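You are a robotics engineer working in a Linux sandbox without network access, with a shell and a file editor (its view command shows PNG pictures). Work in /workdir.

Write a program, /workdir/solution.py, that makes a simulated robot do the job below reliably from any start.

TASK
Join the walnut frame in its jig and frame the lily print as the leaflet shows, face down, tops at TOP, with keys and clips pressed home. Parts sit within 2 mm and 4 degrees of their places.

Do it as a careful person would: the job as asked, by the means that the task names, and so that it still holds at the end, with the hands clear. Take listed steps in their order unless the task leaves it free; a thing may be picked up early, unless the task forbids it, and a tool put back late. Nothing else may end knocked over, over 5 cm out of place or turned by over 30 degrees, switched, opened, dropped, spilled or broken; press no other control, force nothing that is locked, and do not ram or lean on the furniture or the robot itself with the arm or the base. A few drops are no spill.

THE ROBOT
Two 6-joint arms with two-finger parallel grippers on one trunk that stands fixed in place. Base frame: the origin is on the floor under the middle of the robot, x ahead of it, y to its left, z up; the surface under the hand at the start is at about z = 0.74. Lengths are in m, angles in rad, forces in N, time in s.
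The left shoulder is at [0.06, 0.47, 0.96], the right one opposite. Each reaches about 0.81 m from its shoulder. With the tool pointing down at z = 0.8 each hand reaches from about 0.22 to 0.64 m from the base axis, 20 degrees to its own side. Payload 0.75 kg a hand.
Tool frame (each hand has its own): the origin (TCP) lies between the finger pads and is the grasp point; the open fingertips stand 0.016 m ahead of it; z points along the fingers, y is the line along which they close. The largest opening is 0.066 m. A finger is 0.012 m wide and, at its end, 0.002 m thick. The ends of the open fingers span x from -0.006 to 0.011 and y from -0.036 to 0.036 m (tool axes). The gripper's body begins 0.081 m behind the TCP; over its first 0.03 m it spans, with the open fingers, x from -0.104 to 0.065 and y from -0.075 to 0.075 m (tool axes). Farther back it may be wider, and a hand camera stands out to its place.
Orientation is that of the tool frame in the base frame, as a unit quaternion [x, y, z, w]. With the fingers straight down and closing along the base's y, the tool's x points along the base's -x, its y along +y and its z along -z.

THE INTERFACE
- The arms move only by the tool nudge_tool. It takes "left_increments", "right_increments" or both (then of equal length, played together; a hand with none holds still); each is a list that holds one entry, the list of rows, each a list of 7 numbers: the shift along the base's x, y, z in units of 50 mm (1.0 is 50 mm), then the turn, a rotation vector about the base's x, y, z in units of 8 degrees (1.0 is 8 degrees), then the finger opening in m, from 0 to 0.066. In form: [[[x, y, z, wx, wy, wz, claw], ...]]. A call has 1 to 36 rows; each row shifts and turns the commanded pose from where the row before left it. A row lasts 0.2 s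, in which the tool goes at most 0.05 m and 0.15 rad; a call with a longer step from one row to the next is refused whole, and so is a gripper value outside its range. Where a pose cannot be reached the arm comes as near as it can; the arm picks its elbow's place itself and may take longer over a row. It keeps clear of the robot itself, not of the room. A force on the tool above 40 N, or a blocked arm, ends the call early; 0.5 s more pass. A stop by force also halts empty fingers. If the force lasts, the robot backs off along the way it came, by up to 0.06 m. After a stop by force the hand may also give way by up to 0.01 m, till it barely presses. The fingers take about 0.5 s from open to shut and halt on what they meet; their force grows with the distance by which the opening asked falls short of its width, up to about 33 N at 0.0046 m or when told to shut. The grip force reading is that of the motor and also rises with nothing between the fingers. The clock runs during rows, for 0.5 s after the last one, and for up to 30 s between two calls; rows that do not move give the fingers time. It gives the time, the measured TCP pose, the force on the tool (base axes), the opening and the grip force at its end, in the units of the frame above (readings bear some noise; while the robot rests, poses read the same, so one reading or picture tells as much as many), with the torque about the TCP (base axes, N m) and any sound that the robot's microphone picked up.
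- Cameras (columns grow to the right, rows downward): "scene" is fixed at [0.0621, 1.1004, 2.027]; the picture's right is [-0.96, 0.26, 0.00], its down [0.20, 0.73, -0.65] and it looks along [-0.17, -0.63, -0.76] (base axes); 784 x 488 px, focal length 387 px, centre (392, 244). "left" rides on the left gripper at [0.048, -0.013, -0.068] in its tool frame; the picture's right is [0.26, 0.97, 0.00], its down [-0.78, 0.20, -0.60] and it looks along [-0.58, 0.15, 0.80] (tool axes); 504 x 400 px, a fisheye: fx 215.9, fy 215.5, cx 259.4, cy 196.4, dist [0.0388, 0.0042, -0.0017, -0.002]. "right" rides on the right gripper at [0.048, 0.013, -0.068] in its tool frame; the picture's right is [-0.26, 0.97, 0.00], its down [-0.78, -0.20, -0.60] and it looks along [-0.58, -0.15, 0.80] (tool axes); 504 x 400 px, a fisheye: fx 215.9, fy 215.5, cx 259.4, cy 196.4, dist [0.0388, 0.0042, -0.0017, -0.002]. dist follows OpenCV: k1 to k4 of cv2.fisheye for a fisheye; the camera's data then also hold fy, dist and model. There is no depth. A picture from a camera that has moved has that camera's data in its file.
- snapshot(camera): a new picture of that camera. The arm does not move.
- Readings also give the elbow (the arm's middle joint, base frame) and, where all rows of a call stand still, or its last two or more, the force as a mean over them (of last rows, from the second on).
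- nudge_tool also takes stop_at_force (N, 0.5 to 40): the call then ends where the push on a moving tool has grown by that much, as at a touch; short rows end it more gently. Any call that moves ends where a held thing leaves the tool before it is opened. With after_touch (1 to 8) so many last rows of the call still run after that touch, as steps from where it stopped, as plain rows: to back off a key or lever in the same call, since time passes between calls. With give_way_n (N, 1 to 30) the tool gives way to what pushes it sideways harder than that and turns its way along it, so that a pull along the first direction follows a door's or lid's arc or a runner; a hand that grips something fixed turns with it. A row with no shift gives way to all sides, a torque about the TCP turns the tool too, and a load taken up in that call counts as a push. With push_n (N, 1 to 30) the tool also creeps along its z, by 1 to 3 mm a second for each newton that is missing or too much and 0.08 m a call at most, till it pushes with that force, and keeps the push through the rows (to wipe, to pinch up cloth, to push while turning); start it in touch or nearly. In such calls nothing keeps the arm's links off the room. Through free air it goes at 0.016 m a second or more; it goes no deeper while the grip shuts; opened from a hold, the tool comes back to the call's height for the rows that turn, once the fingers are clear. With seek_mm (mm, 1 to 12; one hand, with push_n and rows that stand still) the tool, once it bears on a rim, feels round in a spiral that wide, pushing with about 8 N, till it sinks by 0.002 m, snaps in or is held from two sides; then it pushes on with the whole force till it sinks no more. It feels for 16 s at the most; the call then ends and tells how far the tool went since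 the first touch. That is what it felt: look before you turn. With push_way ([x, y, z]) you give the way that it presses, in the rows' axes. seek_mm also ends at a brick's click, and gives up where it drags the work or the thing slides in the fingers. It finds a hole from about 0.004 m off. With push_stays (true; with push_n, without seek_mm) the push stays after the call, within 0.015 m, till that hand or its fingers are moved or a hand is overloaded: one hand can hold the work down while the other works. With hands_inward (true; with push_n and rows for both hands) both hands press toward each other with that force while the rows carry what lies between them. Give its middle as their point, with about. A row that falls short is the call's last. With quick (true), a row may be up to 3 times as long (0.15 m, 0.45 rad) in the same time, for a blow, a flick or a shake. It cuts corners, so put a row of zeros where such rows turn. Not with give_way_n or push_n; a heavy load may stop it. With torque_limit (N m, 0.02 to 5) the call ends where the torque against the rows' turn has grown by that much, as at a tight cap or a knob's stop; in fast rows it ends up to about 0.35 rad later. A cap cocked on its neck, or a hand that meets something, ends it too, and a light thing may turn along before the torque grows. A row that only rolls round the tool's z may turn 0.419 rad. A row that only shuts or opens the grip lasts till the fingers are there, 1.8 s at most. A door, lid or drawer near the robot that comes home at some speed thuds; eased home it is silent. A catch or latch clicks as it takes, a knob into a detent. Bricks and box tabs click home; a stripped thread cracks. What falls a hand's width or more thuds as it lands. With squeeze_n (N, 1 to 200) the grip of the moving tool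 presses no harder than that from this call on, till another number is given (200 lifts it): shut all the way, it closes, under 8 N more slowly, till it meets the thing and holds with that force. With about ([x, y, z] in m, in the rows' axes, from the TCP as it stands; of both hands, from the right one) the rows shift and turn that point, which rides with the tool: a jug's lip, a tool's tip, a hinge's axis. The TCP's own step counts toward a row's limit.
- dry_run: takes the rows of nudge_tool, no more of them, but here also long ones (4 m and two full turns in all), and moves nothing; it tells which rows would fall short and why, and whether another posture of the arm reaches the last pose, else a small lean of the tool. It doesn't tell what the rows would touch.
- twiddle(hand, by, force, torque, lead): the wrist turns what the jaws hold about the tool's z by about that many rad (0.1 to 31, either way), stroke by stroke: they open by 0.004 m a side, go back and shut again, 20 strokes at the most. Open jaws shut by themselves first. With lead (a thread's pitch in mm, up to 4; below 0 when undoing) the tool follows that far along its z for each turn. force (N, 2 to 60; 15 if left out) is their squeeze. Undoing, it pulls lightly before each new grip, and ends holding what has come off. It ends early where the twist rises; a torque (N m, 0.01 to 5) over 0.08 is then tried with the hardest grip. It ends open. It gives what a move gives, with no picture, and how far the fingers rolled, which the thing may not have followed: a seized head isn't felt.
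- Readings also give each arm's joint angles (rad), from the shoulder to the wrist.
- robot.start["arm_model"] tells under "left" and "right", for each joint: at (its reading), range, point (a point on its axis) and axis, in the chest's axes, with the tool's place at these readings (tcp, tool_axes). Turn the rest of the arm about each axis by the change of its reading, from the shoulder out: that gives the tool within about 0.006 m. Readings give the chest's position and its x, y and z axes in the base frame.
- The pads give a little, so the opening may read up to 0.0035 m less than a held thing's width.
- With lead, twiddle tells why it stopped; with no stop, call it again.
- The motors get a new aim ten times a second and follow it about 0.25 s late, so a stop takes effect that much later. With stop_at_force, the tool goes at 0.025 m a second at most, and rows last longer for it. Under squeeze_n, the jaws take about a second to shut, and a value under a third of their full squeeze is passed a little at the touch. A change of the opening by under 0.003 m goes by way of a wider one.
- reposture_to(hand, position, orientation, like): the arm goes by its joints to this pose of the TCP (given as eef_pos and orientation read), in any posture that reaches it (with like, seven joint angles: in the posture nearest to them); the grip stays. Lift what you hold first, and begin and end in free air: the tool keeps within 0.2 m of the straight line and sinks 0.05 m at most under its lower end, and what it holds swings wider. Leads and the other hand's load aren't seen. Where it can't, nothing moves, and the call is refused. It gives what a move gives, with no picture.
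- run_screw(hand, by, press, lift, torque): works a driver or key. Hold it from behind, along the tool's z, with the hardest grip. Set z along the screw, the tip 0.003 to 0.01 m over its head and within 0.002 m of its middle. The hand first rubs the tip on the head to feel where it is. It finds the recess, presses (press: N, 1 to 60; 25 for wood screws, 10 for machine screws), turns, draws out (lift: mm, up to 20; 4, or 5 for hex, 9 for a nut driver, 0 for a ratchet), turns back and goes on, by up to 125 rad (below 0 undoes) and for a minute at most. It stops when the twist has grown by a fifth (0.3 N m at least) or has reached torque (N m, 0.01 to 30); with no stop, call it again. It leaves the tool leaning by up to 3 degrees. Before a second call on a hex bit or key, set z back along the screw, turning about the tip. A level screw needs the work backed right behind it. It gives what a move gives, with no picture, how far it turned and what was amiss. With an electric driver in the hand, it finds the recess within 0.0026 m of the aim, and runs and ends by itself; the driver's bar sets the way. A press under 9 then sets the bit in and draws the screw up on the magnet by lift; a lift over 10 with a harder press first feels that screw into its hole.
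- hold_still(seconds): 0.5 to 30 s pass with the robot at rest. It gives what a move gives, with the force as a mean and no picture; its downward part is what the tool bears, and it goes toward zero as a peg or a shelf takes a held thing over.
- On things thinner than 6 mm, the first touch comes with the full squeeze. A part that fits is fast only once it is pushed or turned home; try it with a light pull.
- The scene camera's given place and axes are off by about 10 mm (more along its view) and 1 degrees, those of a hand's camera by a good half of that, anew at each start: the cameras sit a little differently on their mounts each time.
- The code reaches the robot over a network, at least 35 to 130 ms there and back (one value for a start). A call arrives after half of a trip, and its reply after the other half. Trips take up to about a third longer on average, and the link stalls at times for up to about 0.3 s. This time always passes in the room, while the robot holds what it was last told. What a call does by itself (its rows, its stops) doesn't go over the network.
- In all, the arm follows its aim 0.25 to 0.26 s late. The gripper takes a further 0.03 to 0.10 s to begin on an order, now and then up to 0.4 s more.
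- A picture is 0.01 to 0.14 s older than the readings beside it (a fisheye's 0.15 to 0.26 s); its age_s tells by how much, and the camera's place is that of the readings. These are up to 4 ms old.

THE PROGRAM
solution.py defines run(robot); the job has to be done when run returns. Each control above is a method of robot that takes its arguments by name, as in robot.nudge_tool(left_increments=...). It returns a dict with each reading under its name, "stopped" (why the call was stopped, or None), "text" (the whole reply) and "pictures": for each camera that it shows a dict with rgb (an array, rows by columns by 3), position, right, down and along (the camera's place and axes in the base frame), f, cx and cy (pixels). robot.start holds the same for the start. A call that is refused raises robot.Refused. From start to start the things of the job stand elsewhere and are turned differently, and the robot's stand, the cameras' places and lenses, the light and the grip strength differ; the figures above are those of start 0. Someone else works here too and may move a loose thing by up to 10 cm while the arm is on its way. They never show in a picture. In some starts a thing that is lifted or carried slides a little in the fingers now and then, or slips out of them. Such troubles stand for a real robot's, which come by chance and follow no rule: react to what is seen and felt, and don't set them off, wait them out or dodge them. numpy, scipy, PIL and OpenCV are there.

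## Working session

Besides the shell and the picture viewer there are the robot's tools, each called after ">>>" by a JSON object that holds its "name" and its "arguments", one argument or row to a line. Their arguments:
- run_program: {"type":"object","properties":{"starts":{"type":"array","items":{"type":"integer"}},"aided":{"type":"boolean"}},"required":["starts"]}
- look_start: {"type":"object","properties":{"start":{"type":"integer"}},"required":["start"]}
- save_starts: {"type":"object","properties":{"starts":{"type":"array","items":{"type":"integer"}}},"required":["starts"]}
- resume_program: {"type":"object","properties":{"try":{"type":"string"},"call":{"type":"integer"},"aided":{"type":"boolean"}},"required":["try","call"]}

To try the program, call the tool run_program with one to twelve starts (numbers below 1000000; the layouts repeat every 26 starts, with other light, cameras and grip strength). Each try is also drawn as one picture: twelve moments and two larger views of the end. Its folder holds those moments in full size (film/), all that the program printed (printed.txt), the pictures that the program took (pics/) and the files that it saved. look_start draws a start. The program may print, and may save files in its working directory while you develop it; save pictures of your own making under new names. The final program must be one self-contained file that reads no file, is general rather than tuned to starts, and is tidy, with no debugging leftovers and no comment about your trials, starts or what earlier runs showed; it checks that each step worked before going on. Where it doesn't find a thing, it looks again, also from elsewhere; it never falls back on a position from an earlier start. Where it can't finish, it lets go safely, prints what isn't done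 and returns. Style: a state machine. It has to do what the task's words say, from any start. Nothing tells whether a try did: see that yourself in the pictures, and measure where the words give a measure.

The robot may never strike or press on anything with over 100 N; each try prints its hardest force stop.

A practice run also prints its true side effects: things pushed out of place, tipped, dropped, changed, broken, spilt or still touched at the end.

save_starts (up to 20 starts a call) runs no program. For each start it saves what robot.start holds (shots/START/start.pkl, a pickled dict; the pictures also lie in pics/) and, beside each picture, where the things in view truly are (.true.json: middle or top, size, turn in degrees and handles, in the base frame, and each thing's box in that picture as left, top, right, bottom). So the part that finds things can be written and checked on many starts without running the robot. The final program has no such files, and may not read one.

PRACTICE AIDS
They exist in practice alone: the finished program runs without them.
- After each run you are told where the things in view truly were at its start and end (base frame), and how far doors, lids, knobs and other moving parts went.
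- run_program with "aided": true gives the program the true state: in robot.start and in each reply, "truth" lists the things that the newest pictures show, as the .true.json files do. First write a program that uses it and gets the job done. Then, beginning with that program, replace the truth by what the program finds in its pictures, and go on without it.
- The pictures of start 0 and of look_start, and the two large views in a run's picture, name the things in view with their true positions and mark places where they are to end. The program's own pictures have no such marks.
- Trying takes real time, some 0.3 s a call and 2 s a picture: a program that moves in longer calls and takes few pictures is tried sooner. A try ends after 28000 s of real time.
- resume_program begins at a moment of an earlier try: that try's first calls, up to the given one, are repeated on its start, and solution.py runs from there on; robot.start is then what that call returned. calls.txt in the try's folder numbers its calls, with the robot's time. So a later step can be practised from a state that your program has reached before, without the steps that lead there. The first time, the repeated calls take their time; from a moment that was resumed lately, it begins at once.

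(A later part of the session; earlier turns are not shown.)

```bash
cd /workdir && cat src/g_bench.py exp/devlog.py exp/e12.py
```

```text
# --------------------------------------------------------------- the bench

def around(shape, T):
    return [Body(shape, flat(0, 0, 0, -90 * quarter) @ T) for quarter in range(4)]


# Where the parts belong, in the jig's frame. Key n joins rails n and n + 1; clip n sits in rail n.
RAIL_SEATS = around(RAIL, flat(-90.5 * MM, 0, 16 * MM, -90))
KEY_SEATS = around(KEY, flat(-91.5 * MM, 91.5 * MM, 32 * MM, 45))
SHEET_SEATS = [Body(shape, pose(Z * height * MM)) for shape, height in ((PANE, 32), (PRINT, 34.5), (BACK, 37.8))]
CLIP_SEATS = around(CLIP, flat(-94 * MM, 0, 40 * MM))
RACKED = [(seat.shape, pose((slot * MM, 0, 90.5 * MM), turn(Y, 90))) for seat, slot in zip(SHEET_SEATS, SLOTS)]

TRUNK = Shape([block(-200, 175, -650, 650, 600, 885), block(-60, 40, -50, 50, 885, 1500),
               block(-60, 170, 380, 560, 885, 1000), block(-60, 170, -560, -380, 885, 1000)], 60)
UNEXPLORED = Shape([block(200, 900, -700, 700, 0, 185)], 60)
LEAFLET_ZONE = Shape([block(225, 600, -270, 270, 0, 280)], 40)
WALL = Shape([block(-300, 600, -900, -605, 0, 800)], 60)
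FLOOR = Shape([block(-900, 0, -900, 900, -740, -739)], 900)

Target = namedtuple("Target", "pose seat local cost")    # local: the pose in the frame of the seat, or of the jig


class Bench:
    """What is known about the things on the bench, and the looking that keeps it up to date."""

    def __init__(self, robot):
        self.arms = self.left, self.right = [Arm(robot, hand) for hand in HANDS]
        self.first_views = {arm: [View(robot.start["pictures"][arm.hand]["rgb"], arm)] for arm in self.arms}
        self.fixtures = [Body(TRUNK, pose())]
        self.unexplored = [Body(UNEXPLORED, pose(Z * TABLE))]
        self.jig = self.home = self.edge = None
        self.boards, self.loose, self.fitted, self.sockets, self.decoys = {}, [], {}, {}, []
        self.loads = dict.fromkeys(self.arms)

    def frame(self, but=()):
        """The parts that are fitted so far."""
        return [Body(seat.shape, self.jig.pose @ at) for seat, at in self.fitted.items() if seat not in but]

    def things(self, but=None):
        jig = [self.jig, *self.frame()] if self.jig else []
        return [body for body in jig + [*self.boards.values(), *self.loose, *self.fixtures, *self.unexplored]
                if body is not but]

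    def other(self, arm):
        return self.left if arm is self.right else self.right

    def grounded(self, part):
        """The part, set onto what it lies on if it was measured a little above or within that."""
        room = min([apply(part.pose, part.shape.vertices)[:, 2].min() - TABLE]
                   + [separation(*part, *body, 4 * MM) for body in self.things(part)])
        return Body(part.shape, shifted(part.pose, -room * Z if abs(room) < 3.5 * MM else 0 * Z))

    def nearer_arm(self, point):
        return self.left if point[1] > self.home[1, 3] + 0.12 else self.right

    # Getting about

    def travel(self, arm, T):
        other = self.other(arm)
        path = route(arm, T, self.things() + hand_at(other.tool, other.width, self.loads[other]), self.loads[arm])
        if path is not None:
            arm.follow(path, 0.15 if self.loads[arm] else 0.22)
        return path is not None

    def park(self, arm):
        T = pose((0.3, 0.44 * arm.side, TABLE + 0.27), DOWN)
        if not self.loads[arm] and gap(arm.tool, T)[0] > 0.06 and not self.travel(arm, T):
            raise Setback("the %s arm finds no way back" % arm.hand)

    def go(self, arm, T):
        self.park(self.other(arm))
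        arm.reset_aim()
        if not self.travel(arm, T):
            raise Setback("the %s arm finds no way" % arm.hand)

    def view(self, arm, target, distance, lean, swing=0, roll=0, but=None):
        """A picture of a point from about the wished viewpoint; None if the hand finds no place there."""
        self.park(self.other(arm))
        obstacles = self.things()
        screens = [body for body in self.things(but) if body.shape in (PRINT, BACK) and norm(body.middle - target) > 0.1]
        options = sorted(product((0, 1, 2, 4), (0, 1, -1, 2, -2, 3), (0, -1, 1, -2, 2)), key=norm)
        for farther, steeper, aside in options:
            T = viewpoint(arm, target, distance + 0.015 * farther, lean + 8 * steeper, swing + 12 * aside, roll)
            eye = apply(T, arm.mount[:3, 3])
            if (arm.strain(T) < 1.3 and clearance(T, arm.opening, obstacles, self.loads[arm]) > 0.012
                    and not (but and any(shape.hides(apply(inv(at), eye), apply(inv(at), [target])) for shape, at in screens))
                    and self.travel(arm, T)):
                return arm.look()
        return None

    def views(self, arm, target, wishes, but=None):
        views = [view for view in (self.view(arm, target, *wish, but=but) for wish in wishes) if view]
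        if not views:
            raise Setback("the %s hand cannot get a look" % arm.hand)
        return views

    # Getting to know the place

    def calibrate(self, arm):
        """Finds the jig, and uses it as a gauge for the arm and its camera."""
        self.park(arm)
        self.first_views[arm].append(arm.look())
        middle, calibration, views = np.array([0.5, 0, TABLE]), None, []
        for swing, roll in ((0, -35), (0, 35), (20, 0), (-20, -70)):
            view = self.views(arm, middle, [(0.4, 25, swing * arm.side, roll * arm.side)])[0]
            calibration = calibration or Calibration(arm, self.first_views[arm] + [view])
            view.locate()
            fit = find_jig(view, middle)
            if fit.score > 0.55:
                break
        else:
            raise Setback("the jig is not to be seen")
        calibration.add(view, fit, None)
        calibration.solve()
        jig = calibration.places[0]
        self.unexplored = [Body(Shape([block(-250, 250, -600, 150, 0, 55), block(-50, 250, 190, 600, 0, 185)], 60), jig),
                           Body(LEAFLET_ZONE, jig)]
        for wish in ((0.3, 35, 35, 80), (0.22, 30, 0, 110), (0.2, 55), (0.18, 30), (0.22, 30, 0, -110),
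                     (0.3, 35, -35, -80), (0.36, 35)):
            view = self.view(arm, jig[:3, 3], *wish)
            if view:
                fit = max((refit(JIG, T, [view], spread(20, 20, 5, 5)) for T in (jig, align_slab(view, JIG, jig))),
                          key=lambda fit: fit.score)
                if fit.score > 0.5:
                    calibration.add(view, fit, 0)
                    calibration.solve()
                    jig = calibration.places[0]
                    views.append(view)
        if len(views) < 4:
            raise Setback("the jig was not seen well enough")
        for view in views:
            view.locate()
        jig = top_side(views, jig)
        if self.jig:
            arm.base = self.jig.pose @ inv(jig) @ arm.base
        else:
            self.jig, self.home, self.edge = Body(JIG, jig), jig, bench_edge(views, jig)
            self.fixtures += [Body(zone, pose(jig[:3, 3])) for zone in (LEAFLET_ZONE, WALL)]

    def off_limits(self):
        return [self.jig, Body(FLOOR, pose(X * (self.edge + 0.005))), *self.fixtures]

    def survey_right(self):
        x, y = self.home[:2, 3]
        views = [self.view(self.right, np.array([x, y - aside, TABLE]), *wish) for aside, *wish in
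                 ((0.24, 0.36, 15, -20), (0.43, 0.36, 15), (0.44, 0.28, 10, 0, 90), (0.24, 0.28, 15, 0, 100))]
        views = [view for view in views if view]
        tray = find_board(TRAY, views, np.array([x, y - 0.3]), self.off_limits())
        if tray.score > 0.45:
            self.boards[TRAY] = Body(TRAY, tray.pose)
        return views

    def survey_left(self):
        x, y = self.home[:2, 3]
        views = [self.view(self.left, np.array([x + ahead, y + aside, TABLE]), *wish) for ahead, aside, *wish in
                 ((0.04, 0.31, 0.34, 15, 0, 90), (-0.12, 0.22, 0.3, 10, 20), (-0.12, 0.4, 0.3, 10, 10),
                  (-0.1, 0.31, 0.24, 35, 20), (0.04, 0.31, 0.34, 15, 0, -90))]
        views = [view for view in views if view]
        racked = [sheet for sheet, seat in zip(RACKED, SHEET_SEATS) if seat not in self.fitted]
        board = find_board(BOARD, views, np.array([x, y + 0.3]), self.off_limits(), racked[-2:])
        if board.score < 0.4:
            raise Setback("the sheet board is not to be seen")
        self.boards[BOARD] = Body(BOARD, board.pose)
        self.loose = [body for body in self.loose if body.shape not in SHEETS]
        self.loose += [Body(shape, board.pose @ at) for shape, at in racked]
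        return views

    def survey_spot(self, point):
        return self.views(self.nearer_arm(point), np.r_[point[:2], TABLE],
                          [(0.3, 15, -30, 20), (0.3, 15, 30, 60), (0.26, 35, 10)])

    def note_parts(self, shape, views):
        """Adds the loose parts of one kind that the views show."""
        seated = [body for body in self.frame() if body.shape is shape]
        if shape is RAIL:
            middle = np.mean([view.on_level(view.lens.centre - (0, 90), TABLE) for view in views], axis=0)
            found = find_rails(views, middle, self.off_limits()[1:] + seated)
        else:
            x, y = self.home[:2, 3]
            spots = find_spots(shape, views, lambda p: self.edge < p[0] < x + 0.22 and abs(p[1] - y) < 0.6)
            found = [Body(shape, pose(spot - shape.middle)) for spot in spots]
        found = [body for body in found if all(norm(body.middle - other.middle) > 0.012 for other in seated)]
        found.sort(key=lambda body: sum(norm(body.middle - decoy) < 0.02 for decoy in self.decoys))
        self.loose += found[:4 - len(seated)]

    # Looking closely

    def study(self, arm, part):
        """Measures a loose part's pose with the camera of the arm that is to take it."""
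        if part.shape is RAIL:
            fit = fit_rail(part.pose, self.views(arm, part.middle, [(0.2, 20, -20, 20), (0.19, 15, 30, 40)], part))
            found = fit.score > 0.45
        elif part.shape in SHEETS:
            return self.track_board(self.views(arm, self.boards[BOARD].middle, [(0.3, 20, 0, 60)]))
        else:
            views = self.views(arm, part.middle, [(0.115, 35, -25), (0.115, 35, 55), (0.115, 18, 15)], part)
            fits = find_small_part(part.shape, views, part.middle)
            fit, found = fits[0] if fits else None, bool(fits) and fits[0].score > 0.35
        if not found:
            self.loose.remove(part)
            self.decoys.append(part.middle)
            raise Setback("a part is not where it was")
        part.pose = fit.pose
        return views

    def track_board(self, views):
        """Measures the sheet board's pose; the sheets in its slots go with it."""
        board, sheets = self.boards[BOARD], [body for body in self.loose if body.shape in SHEETS]
        fit = refit(BOARD, levelled(board.pose, TABLE), views, spread(10, 1, 0.1, 3),
                    [body for body in sheets if body.shape is not PANE])
        if fit.score < 0.3:
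            self.loose = [body for body in self.loose if body not in sheets]
            raise Setback("the sheet board is not where it was")
        for body in sheets + [board]:
            body.pose = fit.pose @ inv(board.pose) @ body.pose

    def hiders(self, view):
        load = self.loads[view.arm]
        return [Body(load.shape, view.tool @ load.pose)] if load and load.shape is not PANE else []

    def track_socket(self, view, seat):
        """Measures where the hole for a key or clip is."""
        fit = refit(SOCKETS[seat.shape], self.place_of(seat), [view], spread(3, 1e-3, 1e-3, 0.2), self.hiders(view),
                    good=0.6, nudges=[(x, y, 0, 0, 0, 0) for x, y in arc(0, 0, 2.5 * MM, range(0, 360, 60))])
        if fit.score > 0.3:
            self.sockets[seat] = inv(self.jig.pose) @ fit.pose

    def track_jig(self, views):
        """Measures the jig's pose as it is seen from these views; once the rails are in, by the frame."""
        hiders = [body for view in views for body in self.hiders(view)]
        if RAIL_SEATS[-1] in self.fitted:
            shape, hiders = FRAME, hiders + [self.jig, *self.frame(RAIL_SEATS + KEY_SEATS + SHEET_SEATS[:1])]
        else:
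            shape, hiders = JIG, hiders + self.frame()
        fit = refit(shape, levelled(self.jig.pose, TABLE), views, spread(10, 0.1, 1e-3, 4), hiders)
        if fit.score < 0.35:
            raise Setback("the jig is not where it was")
        self.jig.pose = fit.pose

    def find_jig_again(self):
        """Looks for the jig from above, in case it has been moved."""
        views = self.views(self.right, self.jig.middle, [(0.3, 25, 0, 35)])
        try:
            self.track_jig(views)
        except Setback:
            fit = find_jig(views[0], self.jig.middle)
            turns = [levelled(fit.pose, TABLE) @ flat(0, 0, 0, degrees) for degrees in (0, 90, 180, 270)]
            if fit.score > 0.3:
                self.jig.pose = min(turns, key=lambda T: gap(T, self.jig.pose)[1])
            self.track_jig(views)

    def check_rail(self, seat):
        """Looks whether a rail lies flat in its place."""
        self.right.opening = WIDE_OPEN
        views = self.views(self.right, self.place_of(seat)[:3, 3], [(0.2, 25)])
        self.track_jig(views)
        place = self.place_of(seat)
        fit = Fit(RAIL, place, views, spread(3, 1e-3, 1e-3, 1), (4, 3, 2, 1.5, 1.5), [self.jig, *self.frame([seat])], RAIL.tint)
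        if fit.score < 0.42 or gap(fit.pose, place)[0] > 4 * MM:
            del self.fitted[seat]
            self.loose.insert(0, Body(RAIL, fit.pose))
            raise Setback("a rail is not in its place")

    def track_load(self, arm, view):
        """Measures how a part sits in the fingers, in which it may have slid and turned."""
        load, axes = self.loads[arm], view.tool[:3, :3]
        guess = view.tool @ load.pose

        def slides(shifts, turns):
            return [np.r_[axes @ (x, 0, z) * MM, axes @ (*by, 0)] for x, z in shifts for by in turns]

        if load.shape is RAIL:
            nudges = slides(((0, 0), (0, 4), (-4, 0), (4, 2), (0, 9), (-8, 2), (8, 2)),
                            ((0, 0), (0, -0.15), (0, 0.15), (-0.15, 0), (0.15, 0)))
            fit = refit(RAIL, guess, [view], np.r_[5 * MM, 0.5 * MM, 3 * MM, np.radians([4, 12, 2])], good=0.8,
                        nudges=nudges[1:], axes=view.tool)
            seen = fit.score > 0.3
        else:
            freedom = np.r_[1.5 * MM, 0.15 * MM, 0.5 * MM, np.radians([0.2, 2, 0.2])]
            fits = [Fit(load.shape, nudged(guess, by), [view], freedom, (5, 4, 3, 2, 1.5), tint=load.shape.tint, axes=view.tool)
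                    for by in slides(product((0, -4, 4), (0, 3.5)), ((0, 0), (0, -0.3), (0, 0.3)))]
            fit = max(fits, key=lambda fit: view.overlap(load.shape, fit.pose) + 0.3 * fit.score
                      - np.dot(gap(fit.pose, guess), (20, 0.002)))
            seen = view.overlap(load.shape, fit.pose) > 0.4
        if not seen:
            raise Setback("a part is not in the fingers as it should be")
        load.pose = inv(view.tool) @ fit.pose

    def watch_sheet(self, arm, empty):
        """Measures how a sheet sits in the fingers, by what it has changed in the other hand's picture."""
        view, load = empty.arm.look(), self.loads[arm]
        view.compare(empty)
        guess = arm.tool @ load.pose
        slides = [difference(shifted(turned_about(guess, arm.tool[:3, 3], turn(guess[:3, 2], degrees)), down * guess[:3, 0]), guess)
                  for down in (0, 0.008) for degrees in (4, -4, 0, 8, -8, 13, -13)]
        fit = refit(load.shape, guess, [view], spread(10, 4, 3, 8), good=0.66, nudges=slides, axes=guess)
        if fit.score < 0.45:
            raise Setback("a sheet is not in the fingers as it should be")
        load.pose = inv(arm.tool) @ fit.pose

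    def place_of(self, seat):
        return self.jig.pose @ self.sockets.get(seat, seat.pose)


import pickle, time, traceback, sys, os, glob
np.set_printoptions(precision=2,suppress=True,linewidth=200)
LOG=open('log.txt','w');VIEWS=open('views.pkl','wb');FITS=open('fits.pkl','wb');STATE=dict(n=0,t=0,truth={},calls=0,f=0)
NAMES={globals()[n]:n for n in 'FRAME JIG RAIL KEY CLIP BOARD TRAY PANE PRINT BACK TRUNK LEAFLET_ZONE WALL UNEXPLORED'.split()}
ALLSEATS=RAIL_SEATS+KEY_SEATS+SHEET_SEATS+CLIP_SEATS
def note(*a):
    print('%4.0f c%d v%d'%(STATE['t'],STATE['calls'],STATE['n']-1),*[round(float(x),2) if isinstance(x,(float,np.floating)) else x for x in a],file=LOG,flush=True)
def _look(s):
    r=s.robot.snapshot(camera=s.hand);s.listen(r);rgb=r['pictures'][s.hand]['rgb'];STATE['truth']=r.get('truth');STATE['n']+=1;STATE['calls']+=1
    pickle.dump(dict(hand=s.hand,png=cv2.imencode('.png',rgb)[1],joints=s.joints,width=s.width,offsets=s.offsets,flex=s.flex,base=s.base,mount=s.mount,cast=s.cast,truth=r.get('truth'),t=STATE['t'],tag=sys._getframe(1).f_code.co_name,lens=(s.lens.focal,s.lens.centre,s.lens.terms)),VIEWS);VIEWS.flush()
    v=View(rgb,s);v.n=STATE['n']-1;return v
Arm.look=_look
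_take=Arm.take
def _t(s,r):
    new=hasattr(s,'reply');_take(s,r);STATE['t']=r['time'];STATE['calls']+=new;x='; '.join(l for l in r['text'].split('\n') if l and not l.startswith(('left_','right_','chest','time:')) and 'joints allow a turn' not in l)
    if (x or r['stopped']) and new: note('TEXT',r['stopped'],x[:400])
Arm.take=_t
def P(T): return '(%.1f %.1f %.1f y%.1f t%.1f)'%(*(T[:3,3]*1e3),heading(T),angle(T[:3,2],Z))
def D(A,B):
    d=difference(A,B);return '[%.1f %.1f %.1f|%.1f %.1f %.1f]'%(*d[:3]*1e3,*np.degrees(d[3:]))
def logfit(who,shape,guess,views,f,hiders=()):
    pickle.dump(dict(who=who,shape=NAMES.get(shape),guess=guess,views=[getattr(v,'n',-1) for v in views],pose=f.pose,score=f.score,hiders=[(NAMES.get(s),T) for s,T in hiders]),FITS);FITS.flush()
    if who not in('calibrate','find_jig','<genexpr>','find_rails'): note('  f%d'%STATE['f'],who,NAMES.get(shape),f.score,f.count,D(f.pose,guess))
    STATE['f']+=1
_refit=refit
def refit(shape,guess,views,fr,hiders=(),**k):
    f=_refit(shape,guess,views,fr,hiders,**k);logfit(sys._getframe(1).f_code.co_name,shape,guess,views,f,hiders);return f
_fsp=find_small_part
def find_small_part(shape,views,near,*a,**k):
    F=_fsp(shape,views,near,*a,**k)
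    if F: logfit('small',shape,pose(near),views,F[0]);note('   ',P(F[0].pose),[(round(f.score,2),round(float(f.likeness),2),round(angle(f.pose[:3,2],F[0].pose[:3,2]))) for f in F[:4]])
    return F
_fr=fit_rail
def fit_rail(guess,views,*a,**k):
    f=_fr(guess,views,*a,**k);logfit(sys._getframe(1).f_code.co_name,RAIL,guess,views,f);return f
_fi=Fit.__init__
def _fit(s,shape,guess,views,sp,re,hiders=(),*a,**k):
    _fi(s,shape,guess,views,sp,re,hiders,*a,**k);w=sys._getframe(1).f_code.co_name
    if w.startswith(('check',)): logfit(w,shape,guess,views,s,hiders)
Fit.__init__=_fit
_settle=Arm.settle
def _s(s,T,across=.7*MM,up=1.5*MM,point=TIP):
    c=STATE['calls'];_settle(s,T,across,up,point);e=(apply(s.tool,point)-apply(T,point))*1e3
    print('settle',STATE['calls']-c,e.round(1),file=RES,flush=True)
    if STATE['calls']-c>5: note('  settle',STATE['calls']-c,e.round(1))
Arm.settle=_s
_follow=Arm.follow
RES=open('res.txt','w')
def _f(s,path,speed):
    _follow(s,path,speed);print(STATE['calls'],s.hand[0],sys._getframe(1).f_code.co_name,sys._getframe(2).f_code.co_name,((s.joints-path[-1])*1e3).round(),((s.model.forward(s.joints)-s.model.forward(path[-1]))[:3,3]*1e3).round(1),file=RES,flush=True)
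Arm.follow=_f
_play=Arm.play
PL=open('plays.pkl','wb')
def _pl(s,aims,**k):
    q=s.joints;a0=s.aim
    try: _play(s,aims,**k)
    finally:
        if sys._getframe(1).f_code.co_name=='push': l=sys._getframe(1).f_locals;print('push',STATE['calls'],D(s.tool,l['T']),'%.1f'%l['strain'],s.force,file=RES,flush=True)
        if sys._getframe(1).f_code.co_name=='feel_in': l=sys._getframe(1).f_locals;print('feel',STATE['calls'],D(s.tool,l['T']),np.round(np.array(l['offset'])*1e3,1),s.force,file=RES,flush=True)
        r=s.reply;pickle.dump(dict(hand=s.hand,q0=q,q=s.joints,aims=[s.model.inverse(T) for T in [a0]+aims],F=r[s.hand+'_contact_force'],M=r[s.hand+'_ft_torque'],who=[sys._getframe(i).f_code.co_name for i in(1,2)],k=k,c=STATE['calls'],tag=STATE.get('tag')),PL);PL.flush()
Arm.play=_pl
_plan=Job.plan
def _p(s,part,*a):
    t=time.process_time();m=_plan(s,part,*a)
    note('PLAN',NAMES[part.shape],P(part.pose),m.arm.hand,'cost',m.cost,'w %.0f/%.0f'%(m.grasp.width*1e3,m.opening*1e3),'lean %.0f>%.0f'%tuple(angle((T@m.grasp.tool)[:3,2],-Z) for T in(part.pose,m.target.pose)),'seat',ALLSEATS.index(m.target.seat) if m.target.seat else P(m.target.pose),'%.1fs'%(time.process_time()-t));return m
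Job.plan=_p
_so=Arm.set_opening
def _o(s,o,**k):
    _so(s,o,**k)
    if o==0: note('  grip',s.width*1e3)
Arm.set_opening=_o
def truth(*words):
    t=STATE['truth'] or []
    t=t.get('things',t) if isinstance(t,dict) else t
    return [x for x in t if any(w in str(x) for w in words)]
def save(job,name):
    B=lambda b:b and (NAMES[b.shape],b.pose)
    pickle.dump(dict(arms=[{k:getattr(a,k) for k in('offsets','flex','base','mount','cast','opening','aim','joints')} for a in job.arms],jig=job.jig.pose,home=job.home,edge=job.edge,fix=[B(b) for b in job.fixtures],boards=[B(b) for b in job.boards.values()],loose=[B(b) for b in job.loose],fitted={ALLSEATS.index(s):T for s,T in job.fitted.items()},loads=[B(job.loads[a]) for a in job.arms],t=STATE['t'],calls=STATE['calls'],start=STATE['start']),open('ck_%s.pkl'%name,'wb'));note('CHECKPOINT',name,STATE['calls'])
def make(robot,cls):
    if robot.start['time']==0:
        STATE['start']=os.path.abspath('start.pkl');pickle.dump(robot.start,open('start.pkl','wb'));return cls(robot),False
    now=robot.start;C=[pickle.load(open(f,'rb')) for f in glob.glob('/workdir/runs/*_%s/ck_*.pkl'%os.getcwd().split('_')[-1])]
    c=min(C,key=lambda c:abs(c['t']-now['time'])*.01+sum(norm(a['joints']-np.delete(now[h+'_joint angles'],2)) for a,h in zip(c['arms'],HANDS)))
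    class R:
        start=pickle.load(open(c['start'],'rb'))
        def __getattr__(s,k): return getattr(robot,k)
    job=cls(R());B=lambda b:b and Body(globals()[b[0]],b[1])
    for a,d,l in zip(job.arms,c['arms'],c['loads']): a.__dict__.update(d);a.take(now);job.loads[a]=B(l)
    job.jig=Body(JIG,c['jig']);job.home=c['home'];job.edge=c['edge'];job.fixtures=[B(b) for b in c['fix']];job.boards={B(b).shape:B(b) for b in c['boards']};job.loose=[B(b) for b in c['loose']];job.fitted={ALLSEATS[i]:T for i,T in c['fitted'].items()};job.unexplored=[]
    STATE.update(calls=c['calls'],start=c['start']);note('RESUMED',c['t'],now['time']);return job,True

def wrap(cls,name,f):
    o=getattr(cls,name)
    def w(s,*a,**k):
        r=o(s,*a,**k);f(s,r,*a);return r
    setattr(cls,name,w)
wrap(Job,'misfit',lambda s,r,*a:note('  misfit',D(r,pose())))
wrap(Job,'touch',lambda s,r,*a:note('  touch',r*1e3))
wrap(Job,'note_parts',lambda s,r,S,v:note('FOUND',NAMES[S],[np.round(b.middle*1e3).astype(int).tolist() for b in s.loose if b.shape is S]))
_tl=Job.track_load
def _tl2(s,arm,view):
    ld=s.loads[arm];g=view.tool@ld.pose
    try: _tl(s,arm,view)
    finally:
        if ld.shape is not RAIL:
            class f: pose=view.tool@ld.pose;score=view.overlap(ld.shape,pose);count=0
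            logfit('track_load',ld.shape,g,[view],f)
Job.track_load=_tl2
_fe=Arm.feel_in
def _fe2(s,T,*a):
    c=STATE['calls'];r=_fe(s,T,*a);note('  feel',r,STATE['calls']-c,D(s.tool,T));return r
Arm.feel_in=_fe2
def _sb(s,m): Exception.__init__(s,m);note('SETBACK',m,[sys._getframe(i).f_code.co_name for i in(1,2,3)])
Setback.__init__=_sb
def _ck(s,n): a=s.job.left;a.play([a.aim]);save(s.job,n)
wrap(Framer,'secure',lambda s,r:_ck(s,str(len(s.secured))))
wrap(Framer,'survey',lambda s,r:_ck(s,'0'))
def run(robot):
    job,res=make(robot,Job);f=Framer(robot,job)
    if res: f.calibrated=list(job.arms);f.secured=list(job.fitted)
    SEATS[:]=[s for S in TODO for s in ALLSEATS if s.shape is S]
    try: f.run(State.CHOOSE if res else State.CALIBRATE)
    except Exception as e: note('CRASH',traceback.format_exc()[-700:]);print(repr(e))
    note('END',len(f.secured))
```

>>> {"name": "run_program", "arguments": {
  "starts": [0,2,3,4,7,9,11,20],
  "aided": true
}}

```text
start 0: the program ran to its end; ended at 125 s after 64 calls; force stops 0; side effects: none; picture: runs/027_start0/film.png
truly, at the start (base frame, m): mitred rail middle [0.516, -0.542, 0.752], turned -23.0 degrees; mitred rail middle [0.549, -0.291, 0.763], turned -174.0 degrees; mitred rail middle [0.515, -0.412, 0.763], turned -13.0 degrees; mitred rail middle [0.501, -0.471, 0.763], turned -13.0 degrees; acrylic pane middle [0.497, 0.249, 0.831], turned -90.0 degrees; lily pond print middle [0.56, 0.249, 0.831], turned -90.0 degrees; hardboard back middle [0.626, 0.249, 0.831], turned -90.0 degrees; dovetail key middle [0.325, 0.35, 0.748], turned 138.0 degrees; retaining clip middle [0.445, 0.31, 0.761], turned 69.0 degrees; dovetail key middle [0.342, 0.278, 0.759], turned -57.0 degrees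; retaining clip middle [0.428, 0.274, 0.761], turned -90.0 degrees; dovetail key middle [0.325, 0.229, 0.748], turned -126.0 degrees; retaining clip middle [0.428, 0.224, 0.761], turned -90.0 degrees; dovetail key middle [0.406, 0.143, 0.759], turned 131.0 degrees; retaining clip middle [0.465, 0.154, 0.758], turned -23.0 degrees; squaring jig middle [0.5, -0.066, 0.755], turned -90.0 degrees
truly, at the end (base frame, m): mitred rail middle [0.516, -0.542, 0.752], turned -23.0 degrees; mitred rail middle [0.549, -0.291, 0.763], turned -174.0 degrees; mitred rail middle [0.515, -0.412, 0.763], turned -13.0 degrees; mitred rail middle [0.501, -0.471, 0.763], turned -13.0 degrees; acrylic pane middle [0.497, 0.249, 0.831], turned -90.0 degrees; lily pond print middle [0.56, 0.249, 0.831], turned -90.0 degrees; hardboard back middle [0.626, 0.249, 0.831], turned -90.0 degrees; dovetail key middle [0.325, 0.35, 0.748], turned 138.0 degrees; retaining clip middle [0.445, 0.31, 0.761], turned 69.0 degrees; dovetail key middle [0.342, 0.278, 0.759], turned -57.0 degrees; retaining clip middle [0.428, 0.274, 0.761], turned -90.0 degrees; dovetail key middle [0.325, 0.229, 0.748], turned -126.0 degrees; retaining clip middle [0.428, 0.224, 0.761], turned -90.0 degrees; dovetail key middle [0.406, 0.143, 0.759], turned 131.0 degrees; retaining clip middle [0.465, 0.154, 0.758], turned -23.0 degrees; moulding board middle [0.521, -0.383, 0.745], turned -103.0 degrees
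UnboundLocalError("cannot access local variable 'views' where it is not associated with a value")

start 2: the program ran to its end; ended at 132 s after 68 calls; force stops 0; side effects: none; picture: runs/027_start2/film.png
truly, at the start (base frame, m): mitred rail middle [0.526, -0.293, 0.763], turned 162.0 degrees; mitred rail middle [0.536, -0.372, 0.763], turned -3.0 degrees; mitred rail middle [0.533, -0.432, 0.763], turned -3.0 degrees; mitred rail middle [0.553, -0.543, 0.758], turned -172.0 degrees; acrylic pane middle [0.554, 0.256, 0.831], turned -92.0 degrees; lily pond print middle [0.617, 0.254, 0.831], turned -92.0 degrees; hardboard back middle [0.684, 0.252, 0.831], turned -92.0 degrees; dovetail key middle [0.344, 0.373, 0.748], turned 148.0 degrees; retaining clip middle [0.504, 0.38, 0.747], turned -141.0 degrees; dovetail key middle [0.375, 0.285, 0.746], turned -83.0 degrees; retaining clip middle [0.487, 0.283, 0.761], turned -92.0 degrees; dovetail key middle [0.375, 0.224, 0.746], turned 81.0 degrees; retaining clip middle [0.485, 0.233, 0.761], turned -92.0 degrees; dovetail key middle [0.428, 0.15, 0.759], turned 99.0 degrees; retaining clip middle [0.514, 0.194, 0.761], turned 42.0 degrees; sheet board middle [0.553, 0.256, 0.756], turned -92.0 degrees
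truly, at the end (base frame, m): mitred rail middle [0.526, -0.293, 0.763], turned 162.0 degrees; mitred rail middle [0.536, -0.372, 0.763], turned -3.0 degrees; mitred rail middle [0.533, -0.432, 0.763], turned -3.0 degrees; mitred rail middle [0.553, -0.543, 0.758], turned -172.0 degrees; acrylic pane middle [0.554, 0.256, 0.831], turned -92.0 degrees; lily pond print middle [0.617, 0.254, 0.831], turned -92.0 degrees; hardboard back middle [0.684, 0.252, 0.831], turned -92.0 degrees; dovetail key middle [0.344, 0.373, 0.748], turned 148.0 degrees; retaining clip middle [0.504, 0.38, 0.747], turned -141.0 degrees; dovetail key middle [0.375, 0.285, 0.746], turned -83.0 degrees; retaining clip middle [0.487, 0.283, 0.761], turned -92.0 degrees; dovetail key middle [0.375, 0.224, 0.746], turned 81.0 degrees; retaining clip middle [0.485, 0.233, 0.761], turned -92.0 degrees; dovetail key middle [0.428, 0.15, 0.759], turned 99.0 degrees; retaining clip middle [0.514, 0.194, 0.761], turned 42.0 degrees; moulding board middle [0.535, -0.402, 0.745], turned -93.0 degrees
UnboundLocalError("cannot access local variable 'views' where it is not associated with a value")

start 3: the program ran to its end; ended at 126 s after 64 calls; force stops 0; side effects: none; picture: runs/027_start3/film.png
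truly, at the start (base frame, m): mitred rail middle [0.413, -0.275, 0.763], turned -2.0 degrees; mitred rail middle [0.411, -0.334, 0.763], turned -2.0 degrees; mitred rail middle [0.408, -0.394, 0.763], turned -2.0 degrees; mitred rail middle [0.452, -0.484, 0.763], turned 167.0 degrees; acrylic pane middle [0.459, 0.254, 0.831], turned -89.0 degrees; lily pond print middle [0.523, 0.255, 0.831], turned -89.0 degrees; hardboard back middle [0.589, 0.256, 0.831], turned -89.0 degrees; dovetail key middle [0.332, 0.327, 0.759], turned -44.0 degrees; retaining clip middle [0.419, 0.383, 0.745], turned 67.0 degrees; dovetail key middle [0.265, 0.267, 0.748], turned 143.0 degrees; retaining clip middle [0.391, 0.278, 0.761], turned -89.0 degrees; dovetail key middle [0.333, 0.227, 0.759], turned -44.0 degrees; retaining clip middle [0.345, 0.19, 0.758], turned 69.0 degrees; dovetail key middle [0.286, 0.108, 0.748], turned -139.0 degrees; retaining clip middle [0.347, 0.11, 0.747], turned -126.0 degrees; squaring jig middle [0.45, -0.066, 0.755], turned -90.0 degrees
truly, at the end (base frame, m): mitred rail middle [0.413, -0.275, 0.763], turned -2.0 degrees; mitred rail middle [0.411, -0.334, 0.763], turned -2.0 degrees; mitred rail middle [0.408, -0.394, 0.763], turned -2.0 degrees; mitred rail middle [0.452, -0.484, 0.763], turned 167.0 degrees; acrylic pane middle [0.459, 0.254, 0.831], turned -89.0 degrees; lily pond print middle [0.523, 0.255, 0.831], turned -89.0 degrees; hardboard back middle [0.589, 0.256, 0.831], turned -89.0 degrees; dovetail key middle [0.332, 0.327, 0.759], turned -44.0 degrees; retaining clip middle [0.419, 0.383, 0.745], turned 67.0 degrees; dovetail key middle [0.265, 0.267, 0.748], turned 143.0 degrees; retaining clip middle [0.391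, 0.278, 0.761], turned -89.0 degrees; dovetail key middle [0.333, 0.227, 0.759], turned -44.0 degrees; retaining clip middle [0.345, 0.19, 0.758], turned 69.0 degrees; dovetail key middle [0.286, 0.108, 0.748], turned -139.0 degrees; retaining clip middle [0.347, 0.11, 0.747], turned -126.0 degrees; moulding board middle [0.41, -0.364, 0.745], turned -92.0 degrees
UnboundLocalError("cannot access local variable 'views' where it is not associated with a value")

start 4: the program ran to its end; ended at 129 s after 66 calls; force stops 0; side effects: none; picture: runs/027_start4/film.png
truly, at the start (base frame, m): mitred rail middle [0.495, -0.241, 0.763], turned 0.0 degrees; mitred rail middle [0.501, -0.309, 0.763], turned -178.0 degrees; mitred rail middle [0.553, -0.499, 0.752], turned 13.0 degrees; mitred rail middle [0.57, -0.394, 0.763], turned 162.0 degrees; acrylic pane middle [0.497, 0.299, 0.831], turned -90.0 degrees; lily pond print middle [0.56, 0.299, 0.831], turned -90.0 degrees; hardboard back middle [0.626, 0.299, 0.831], turned -90.0 degrees; dovetail key middle [0.362, 0.42, 0.748], turned 24.0 degrees; retaining clip middle [0.37, 0.38, 0.758], turned 57.0 degrees; dovetail key middle [0.314, 0.345, 0.748], turned -143.0 degrees; retaining clip middle [0.428, 0.324, 0.761], turned -90.0 degrees; dovetail key middle [0.315, 0.247, 0.748], turned 153.0 degrees; retaining clip middle [0.428, 0.274, 0.761], turned -90.0 degrees; dovetail key middle [0.358, 0.193, 0.759], turned -115.0 degrees; retaining clip middle [0.481, 0.158, 0.745], turned 137.0 degrees; squaring jig middle [0.5, -0.016, 0.755], turned -90.0 degrees
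truly, at the end (base frame, m): mitred rail middle [0.495, -0.241, 0.763], turned 0.0 degrees; mitred rail middle [0.501, -0.309, 0.763], turned -178.0 degrees; mitred rail middle [0.553, -0.499, 0.752], turned 13.0 degrees; mitred rail middle [0.57, -0.394, 0.763], turned 162.0 degrees; acrylic pane middle [0.497, 0.299, 0.831], turned -90.0 degrees; lily pond print middle [0.56, 0.299, 0.831], turned -90.0 degrees; hardboard back middle [0.626, 0.299, 0.831], turned -90.0 degrees; dovetail key middle [0.362, 0.42, 0.748], turned 24.0 degrees; retaining clip middle [0.37, 0.38, 0.758], turned 57.0 degrees; dovetail key middle [0.314, 0.345, 0.748], turned -143.0 degrees; retaining clip middle [0.428, 0.324, 0.761], turned -90.0 degrees; dovetail key middle [0.315, 0.247, 0.748], turned 153.0 degrees; retaining clip middle [0.428, 0.274, 0.761], turned -90.0 degrees; dovetail key middle [0.358, 0.193, 0.759], turned -115.0 degrees; retaining clip middle [0.481, 0.158, 0.745], turned 137.0 degrees; moulding board middle [0.495, -0.331, 0.745], turned -90.0 degrees
UnboundLocalError("cannot access local variable 'views' where it is not associated with a value")

start 7: the program ran to its end; ended at 131 s after 64 calls; force stops 0; side effects: none; picture: runs/027_start7/film.png
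truly, at the start (base frame, m): mitred rail middle [0.545, -0.291, 0.763], turned 0.0 degrees; mitred rail middle [0.565, -0.231, 0.752], turned -1.0 degrees; mitred rail middle [0.539, -0.556, 0.752], turned 12.0 degrees; mitred rail middle [0.493, -0.407, 0.763], turned -10.0 degrees; acrylic pane middle [0.547, 0.249, 0.831], turned -90.0 degrees; lily pond print middle [0.61, 0.249, 0.831], turned -90.0 degrees; hardboard back middle [0.676, 0.249, 0.831], turned -90.0 degrees; dovetail key middle [0.346, 0.36, 0.748], turned -178.0 degrees; retaining clip middle [0.43, 0.416, 0.747], turned 96.0 degrees; dovetail key middle [0.362, 0.26, 0.748], turned -162.0 degrees; retaining clip middle [0.517, 0.299, 0.758], turned -128.0 degrees; dovetail key middle [0.409, 0.244, 0.759], turned -155.0 degrees; retaining clip middle [0.478, 0.224, 0.761], turned -90.0 degrees; dovetail key middle [0.42, 0.174, 0.759], turned -45.0 degrees; retaining clip middle [0.478, 0.174, 0.761], turned -90.0 degrees; sheet board middle [0.545, 0.249, 0.756], turned -90.0 degrees
truly, at the end (base frame, m): mitred rail middle [0.545, -0.291, 0.763], turned 0.0 degrees; mitred rail middle [0.565, -0.231, 0.752], turned -1.0 degrees; mitred rail middle [0.539, -0.556, 0.752], turned 12.0 degrees; mitred rail middle [0.493, -0.407, 0.763], turned -10.0 degrees; acrylic pane middle [0.547, 0.249, 0.831], turned -90.0 degrees; lily pond print middle [0.61, 0.249, 0.831], turned -90.0 degrees; hardboard back middle [0.676, 0.249, 0.831], turned -90.0 degrees; dovetail key middle [0.346, 0.36, 0.748], turned -178.0 degrees; dovetail key middle [0.362, 0.26, 0.748], turned -162.0 degrees; retaining clip middle [0.517, 0.299, 0.758], turned -128.0 degrees; dovetail key middle [0.409, 0.244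, 0.759], turned -155.0 degrees; retaining clip middle [0.478, 0.224, 0.761], turned -90.0 degrees; dovetail key middle [0.42, 0.174, 0.759], turned -45.0 degrees; retaining clip middle [0.478, 0.174, 0.761], turned -90.0 degrees; moulding board middle [0.545, -0.381, 0.745], turned -90.0 degrees; squaring jig middle [0.55, -0.066, 0.755], turned -90.0 degrees
UnboundLocalError("cannot access local variable 'views' where it is not associated with a value")

start 9: the program ran to its end; ended at 121 s after 64 calls; force stops 0; side effects: none; picture: runs/027_start9/film.png
truly, at the start (base frame, m): mitred rail middle [0.514, -0.247, 0.757], turned 175.0 degrees; mitred rail middle [0.489, -0.355, 0.763], turned -8.0 degrees; mitred rail middle [0.48, -0.414, 0.763], turned -8.0 degrees; mitred rail middle [0.48, -0.576, 0.757], turned -142.0 degrees; acrylic pane middle [0.497, 0.249, 0.831], turned -90.0 degrees; lily pond print middle [0.56, 0.249, 0.831], turned -90.0 degrees; hardboard back middle [0.626, 0.249, 0.831], turned -90.0 degrees; dovetail key middle [0.345, 0.351, 0.759], turned 109.0 degrees; dovetail key middle [0.367, 0.305, 0.759], turned 111.0 degrees; retaining clip middle [0.455, 0.268, 0.761], turned 57.0 degrees; dovetail key middle [0.319, 0.247, 0.748], turned 139.0 degrees; retaining clip middle [0.456, 0.19, 0.761], turned 125.0 degrees; dovetail key middle [0.306, 0.141, 0.748], turned -159.0 degrees; retaining clip middle [0.41, 0.134, 0.753], turned 166.0 degrees; squaring jig middle [0.5, -0.066, 0.755], turned -90.0 degrees; sheet board middle [0.495, 0.249, 0.756], turned -90.0 degrees
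truly, at the end (base frame, m): mitred rail middle [0.514, -0.247, 0.757], turned 175.0 degrees; mitred rail middle [0.489, -0.355, 0.763], turned -8.0 degrees; mitred rail middle [0.48, -0.414, 0.763], turned -8.0 degrees; mitred rail middle [0.48, -0.576, 0.757], turned -142.0 degrees; acrylic pane middle [0.497, 0.249, 0.831], turned -90.0 degrees; lily pond print middle [0.56, 0.249, 0.831], turned -90.0 degrees; hardboard back middle [0.626, 0.249, 0.831], turned -90.0 degrees; dovetail key middle [0.345, 0.351, 0.759], turned 109.0 degrees; retaining clip middle [0.443, 0.366, 0.753], turned 51.0 degrees; dovetail key middle [0.367, 0.305, 0.759], turned 111.0 degrees; retaining clip middle [0.455, 0.268, 0.761], turned 57.0 degrees; dovetail key middle [0.319, 0.247, 0.748], turned 139.0 degrees; retaining clip middle [0.456, 0.19, 0.761], turned 125.0 degrees; dovetail key middle [0.306, 0.141, 0.748], turned -159.0 degrees; retaining clip middle [0.41, 0.134, 0.753], turned 166.0 degrees; moulding board middle [0.485, -0.384, 0.745], turned -98.0 degrees
UnboundLocalError("cannot access local variable 'views' where it is not associated with a value")

start 11: the program ran to its end; ended at 130 s after 64 calls; force stops 0; side effects: none; picture: runs/027_start11/film.png
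truly, at the start (base frame, m): mitred rail middle [0.445, -0.277, 0.763], turned 7.0 degrees; mitred rail middle [0.452, -0.337, 0.763], turned 7.0 degrees; mitred rail middle [0.46, -0.396, 0.763], turned 7.0 degrees; mitred rail middle [0.457, -0.555, 0.752], turned -30.0 degrees; acrylic pane middle [0.506, 0.25, 0.831], turned -89.0 degrees; lily pond print middle [0.569, 0.25, 0.831], turned -89.0 degrees; hardboard back middle [0.635, 0.251, 0.831], turned -89.0 degrees; dovetail key middle [0.395, 0.397, 0.748], turned 3.0 degrees; dovetail key middle [0.335, 0.266, 0.748], turned -31.0 degrees; dovetail key middle [0.307, 0.206, 0.748], turned 3.0 degrees; retaining clip middle [0.438, 0.224, 0.761], turned -89.0 degrees; dovetail key middle [0.321, 0.153, 0.749], turned 86.0 degrees; retaining clip middle [0.444, 0.12, 0.745], turned -151.0 degrees; moulding board middle [0.456, -0.367, 0.745], turned -83.0 degrees; squaring jig middle [0.5, -0.066, 0.755], turned -90.0 degrees; sheet board middle [0.504, 0.25, 0.756], turned -89.0 degrees
truly, at the end (base frame, m): mitred rail middle [0.445, -0.277, 0.763], turned 7.0 degrees; mitred rail middle [0.452, -0.337, 0.763], turned 7.0 degrees; mitred rail middle [0.46, -0.396, 0.763], turned 7.0 degrees; mitred rail middle [0.457, -0.555, 0.752], turned -30.0 degrees; acrylic pane middle [0.506, 0.25, 0.831], turned -89.0 degrees; lily pond print middle [0.569, 0.25, 0.831], turned -89.0 degrees; hardboard back middle [0.635, 0.251, 0.831], turned -89.0 degrees; retaining clip middle [0.437, 0.324, 0.761], turned -89.0 degrees; dovetail key middle [0.335, 0.266, 0.748], turned -31.0 degrees; retaining clip middle [0.437, 0.274, 0.761], turned -89.0 degrees; dovetail key middle [0.307, 0.206, 0.748], turned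 3.0 degrees; retaining clip middle [0.438, 0.224, 0.761], turned -89.0 degrees; dovetail key middle [0.321, 0.153, 0.749], turned 86.0 degrees; retaining clip middle [0.444, 0.12, 0.745], turned -151.0 degrees; moulding board middle [0.456, -0.367, 0.745], turned -83.0 degrees; sheet board middle [0.504, 0.25, 0.756], turned -89.0 degrees
UnboundLocalError("cannot access local variable 'views' where it is not associated with a value")

start 20: the program ran to its end; ended at 124 s after 64 calls; force stops 0; side effects: none; picture: runs/027_start20/film.png
truly, at the start (base frame, m): mitred rail middle [0.511, -0.281, 0.763], turned -169.0 degrees; mitred rail middle [0.467, -0.377, 0.763], turned 22.0 degrees; mitred rail middle [0.489, -0.433, 0.763], turned 22.0 degrees; mitred rail middle [0.557, -0.532, 0.758], turned 32.0 degrees; acrylic pane middle [0.447, 0.249, 0.831], turned -90.0 degrees; lily pond print middle [0.51, 0.249, 0.831], turned -90.0 degrees; hardboard back middle [0.576, 0.249, 0.831], turned -90.0 degrees; dovetail key middle [0.338, 0.375, 0.748], turned 4.0 degrees; retaining clip middle [0.4, 0.388, 0.747], turned -180.0 degrees; dovetail key middle [0.275, 0.269, 0.748], turned 97.0 degrees; retaining clip middle [0.418, 0.279, 0.758], turned 160.0 degrees; dovetail key middle [0.307, 0.221, 0.759], turned 156.0 degrees; retaining clip middle [0.378, 0.224, 0.761], turned -90.0 degrees; dovetail key middle [0.265, 0.181, 0.748], turned 128.0 degrees; retaining clip middle [0.401, 0.165, 0.761], turned 78.0 degrees; squaring jig middle [0.45, -0.066, 0.755], turned -90.0 degrees
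truly, at the end (base frame, m): mitred rail middle [0.511, -0.281, 0.763], turned -169.0 degrees; mitred rail middle [0.467, -0.377, 0.763], turned 22.0 degrees; mitred rail middle [0.489, -0.433, 0.763], turned 22.0 degrees; mitred rail middle [0.557, -0.532, 0.758], turned 32.0 degrees; acrylic pane middle [0.447, 0.249, 0.831], turned -90.0 degrees; lily pond print middle [0.51, 0.249, 0.831], turned -90.0 degrees; hardboard back middle [0.576, 0.249, 0.831], turned -90.0 degrees; dovetail key middle [0.338, 0.375, 0.748], turned 4.0 degrees; retaining clip middle [0.4, 0.388, 0.747], turned -180.0 degrees; dovetail key middle [0.275, 0.269, 0.748], turned 97.0 degrees; retaining clip middle [0.418, 0.279, 0.758], turned 160.0 degrees; dovetail key middle [0.307, 0.221, 0.759], turned 156.0 degrees; retaining clip middle [0.378, 0.224, 0.761], turned -90.0 degrees; dovetail key middle [0.265, 0.181, 0.748], turned 128.0 degrees; retaining clip middle [0.401, 0.165, 0.761], turned 78.0 degrees; moulding board middle [0.478, -0.405, 0.745], turned -68.0 degrees
UnboundLocalError("cannot access local variable 'views' where it is not associated with a value")
```

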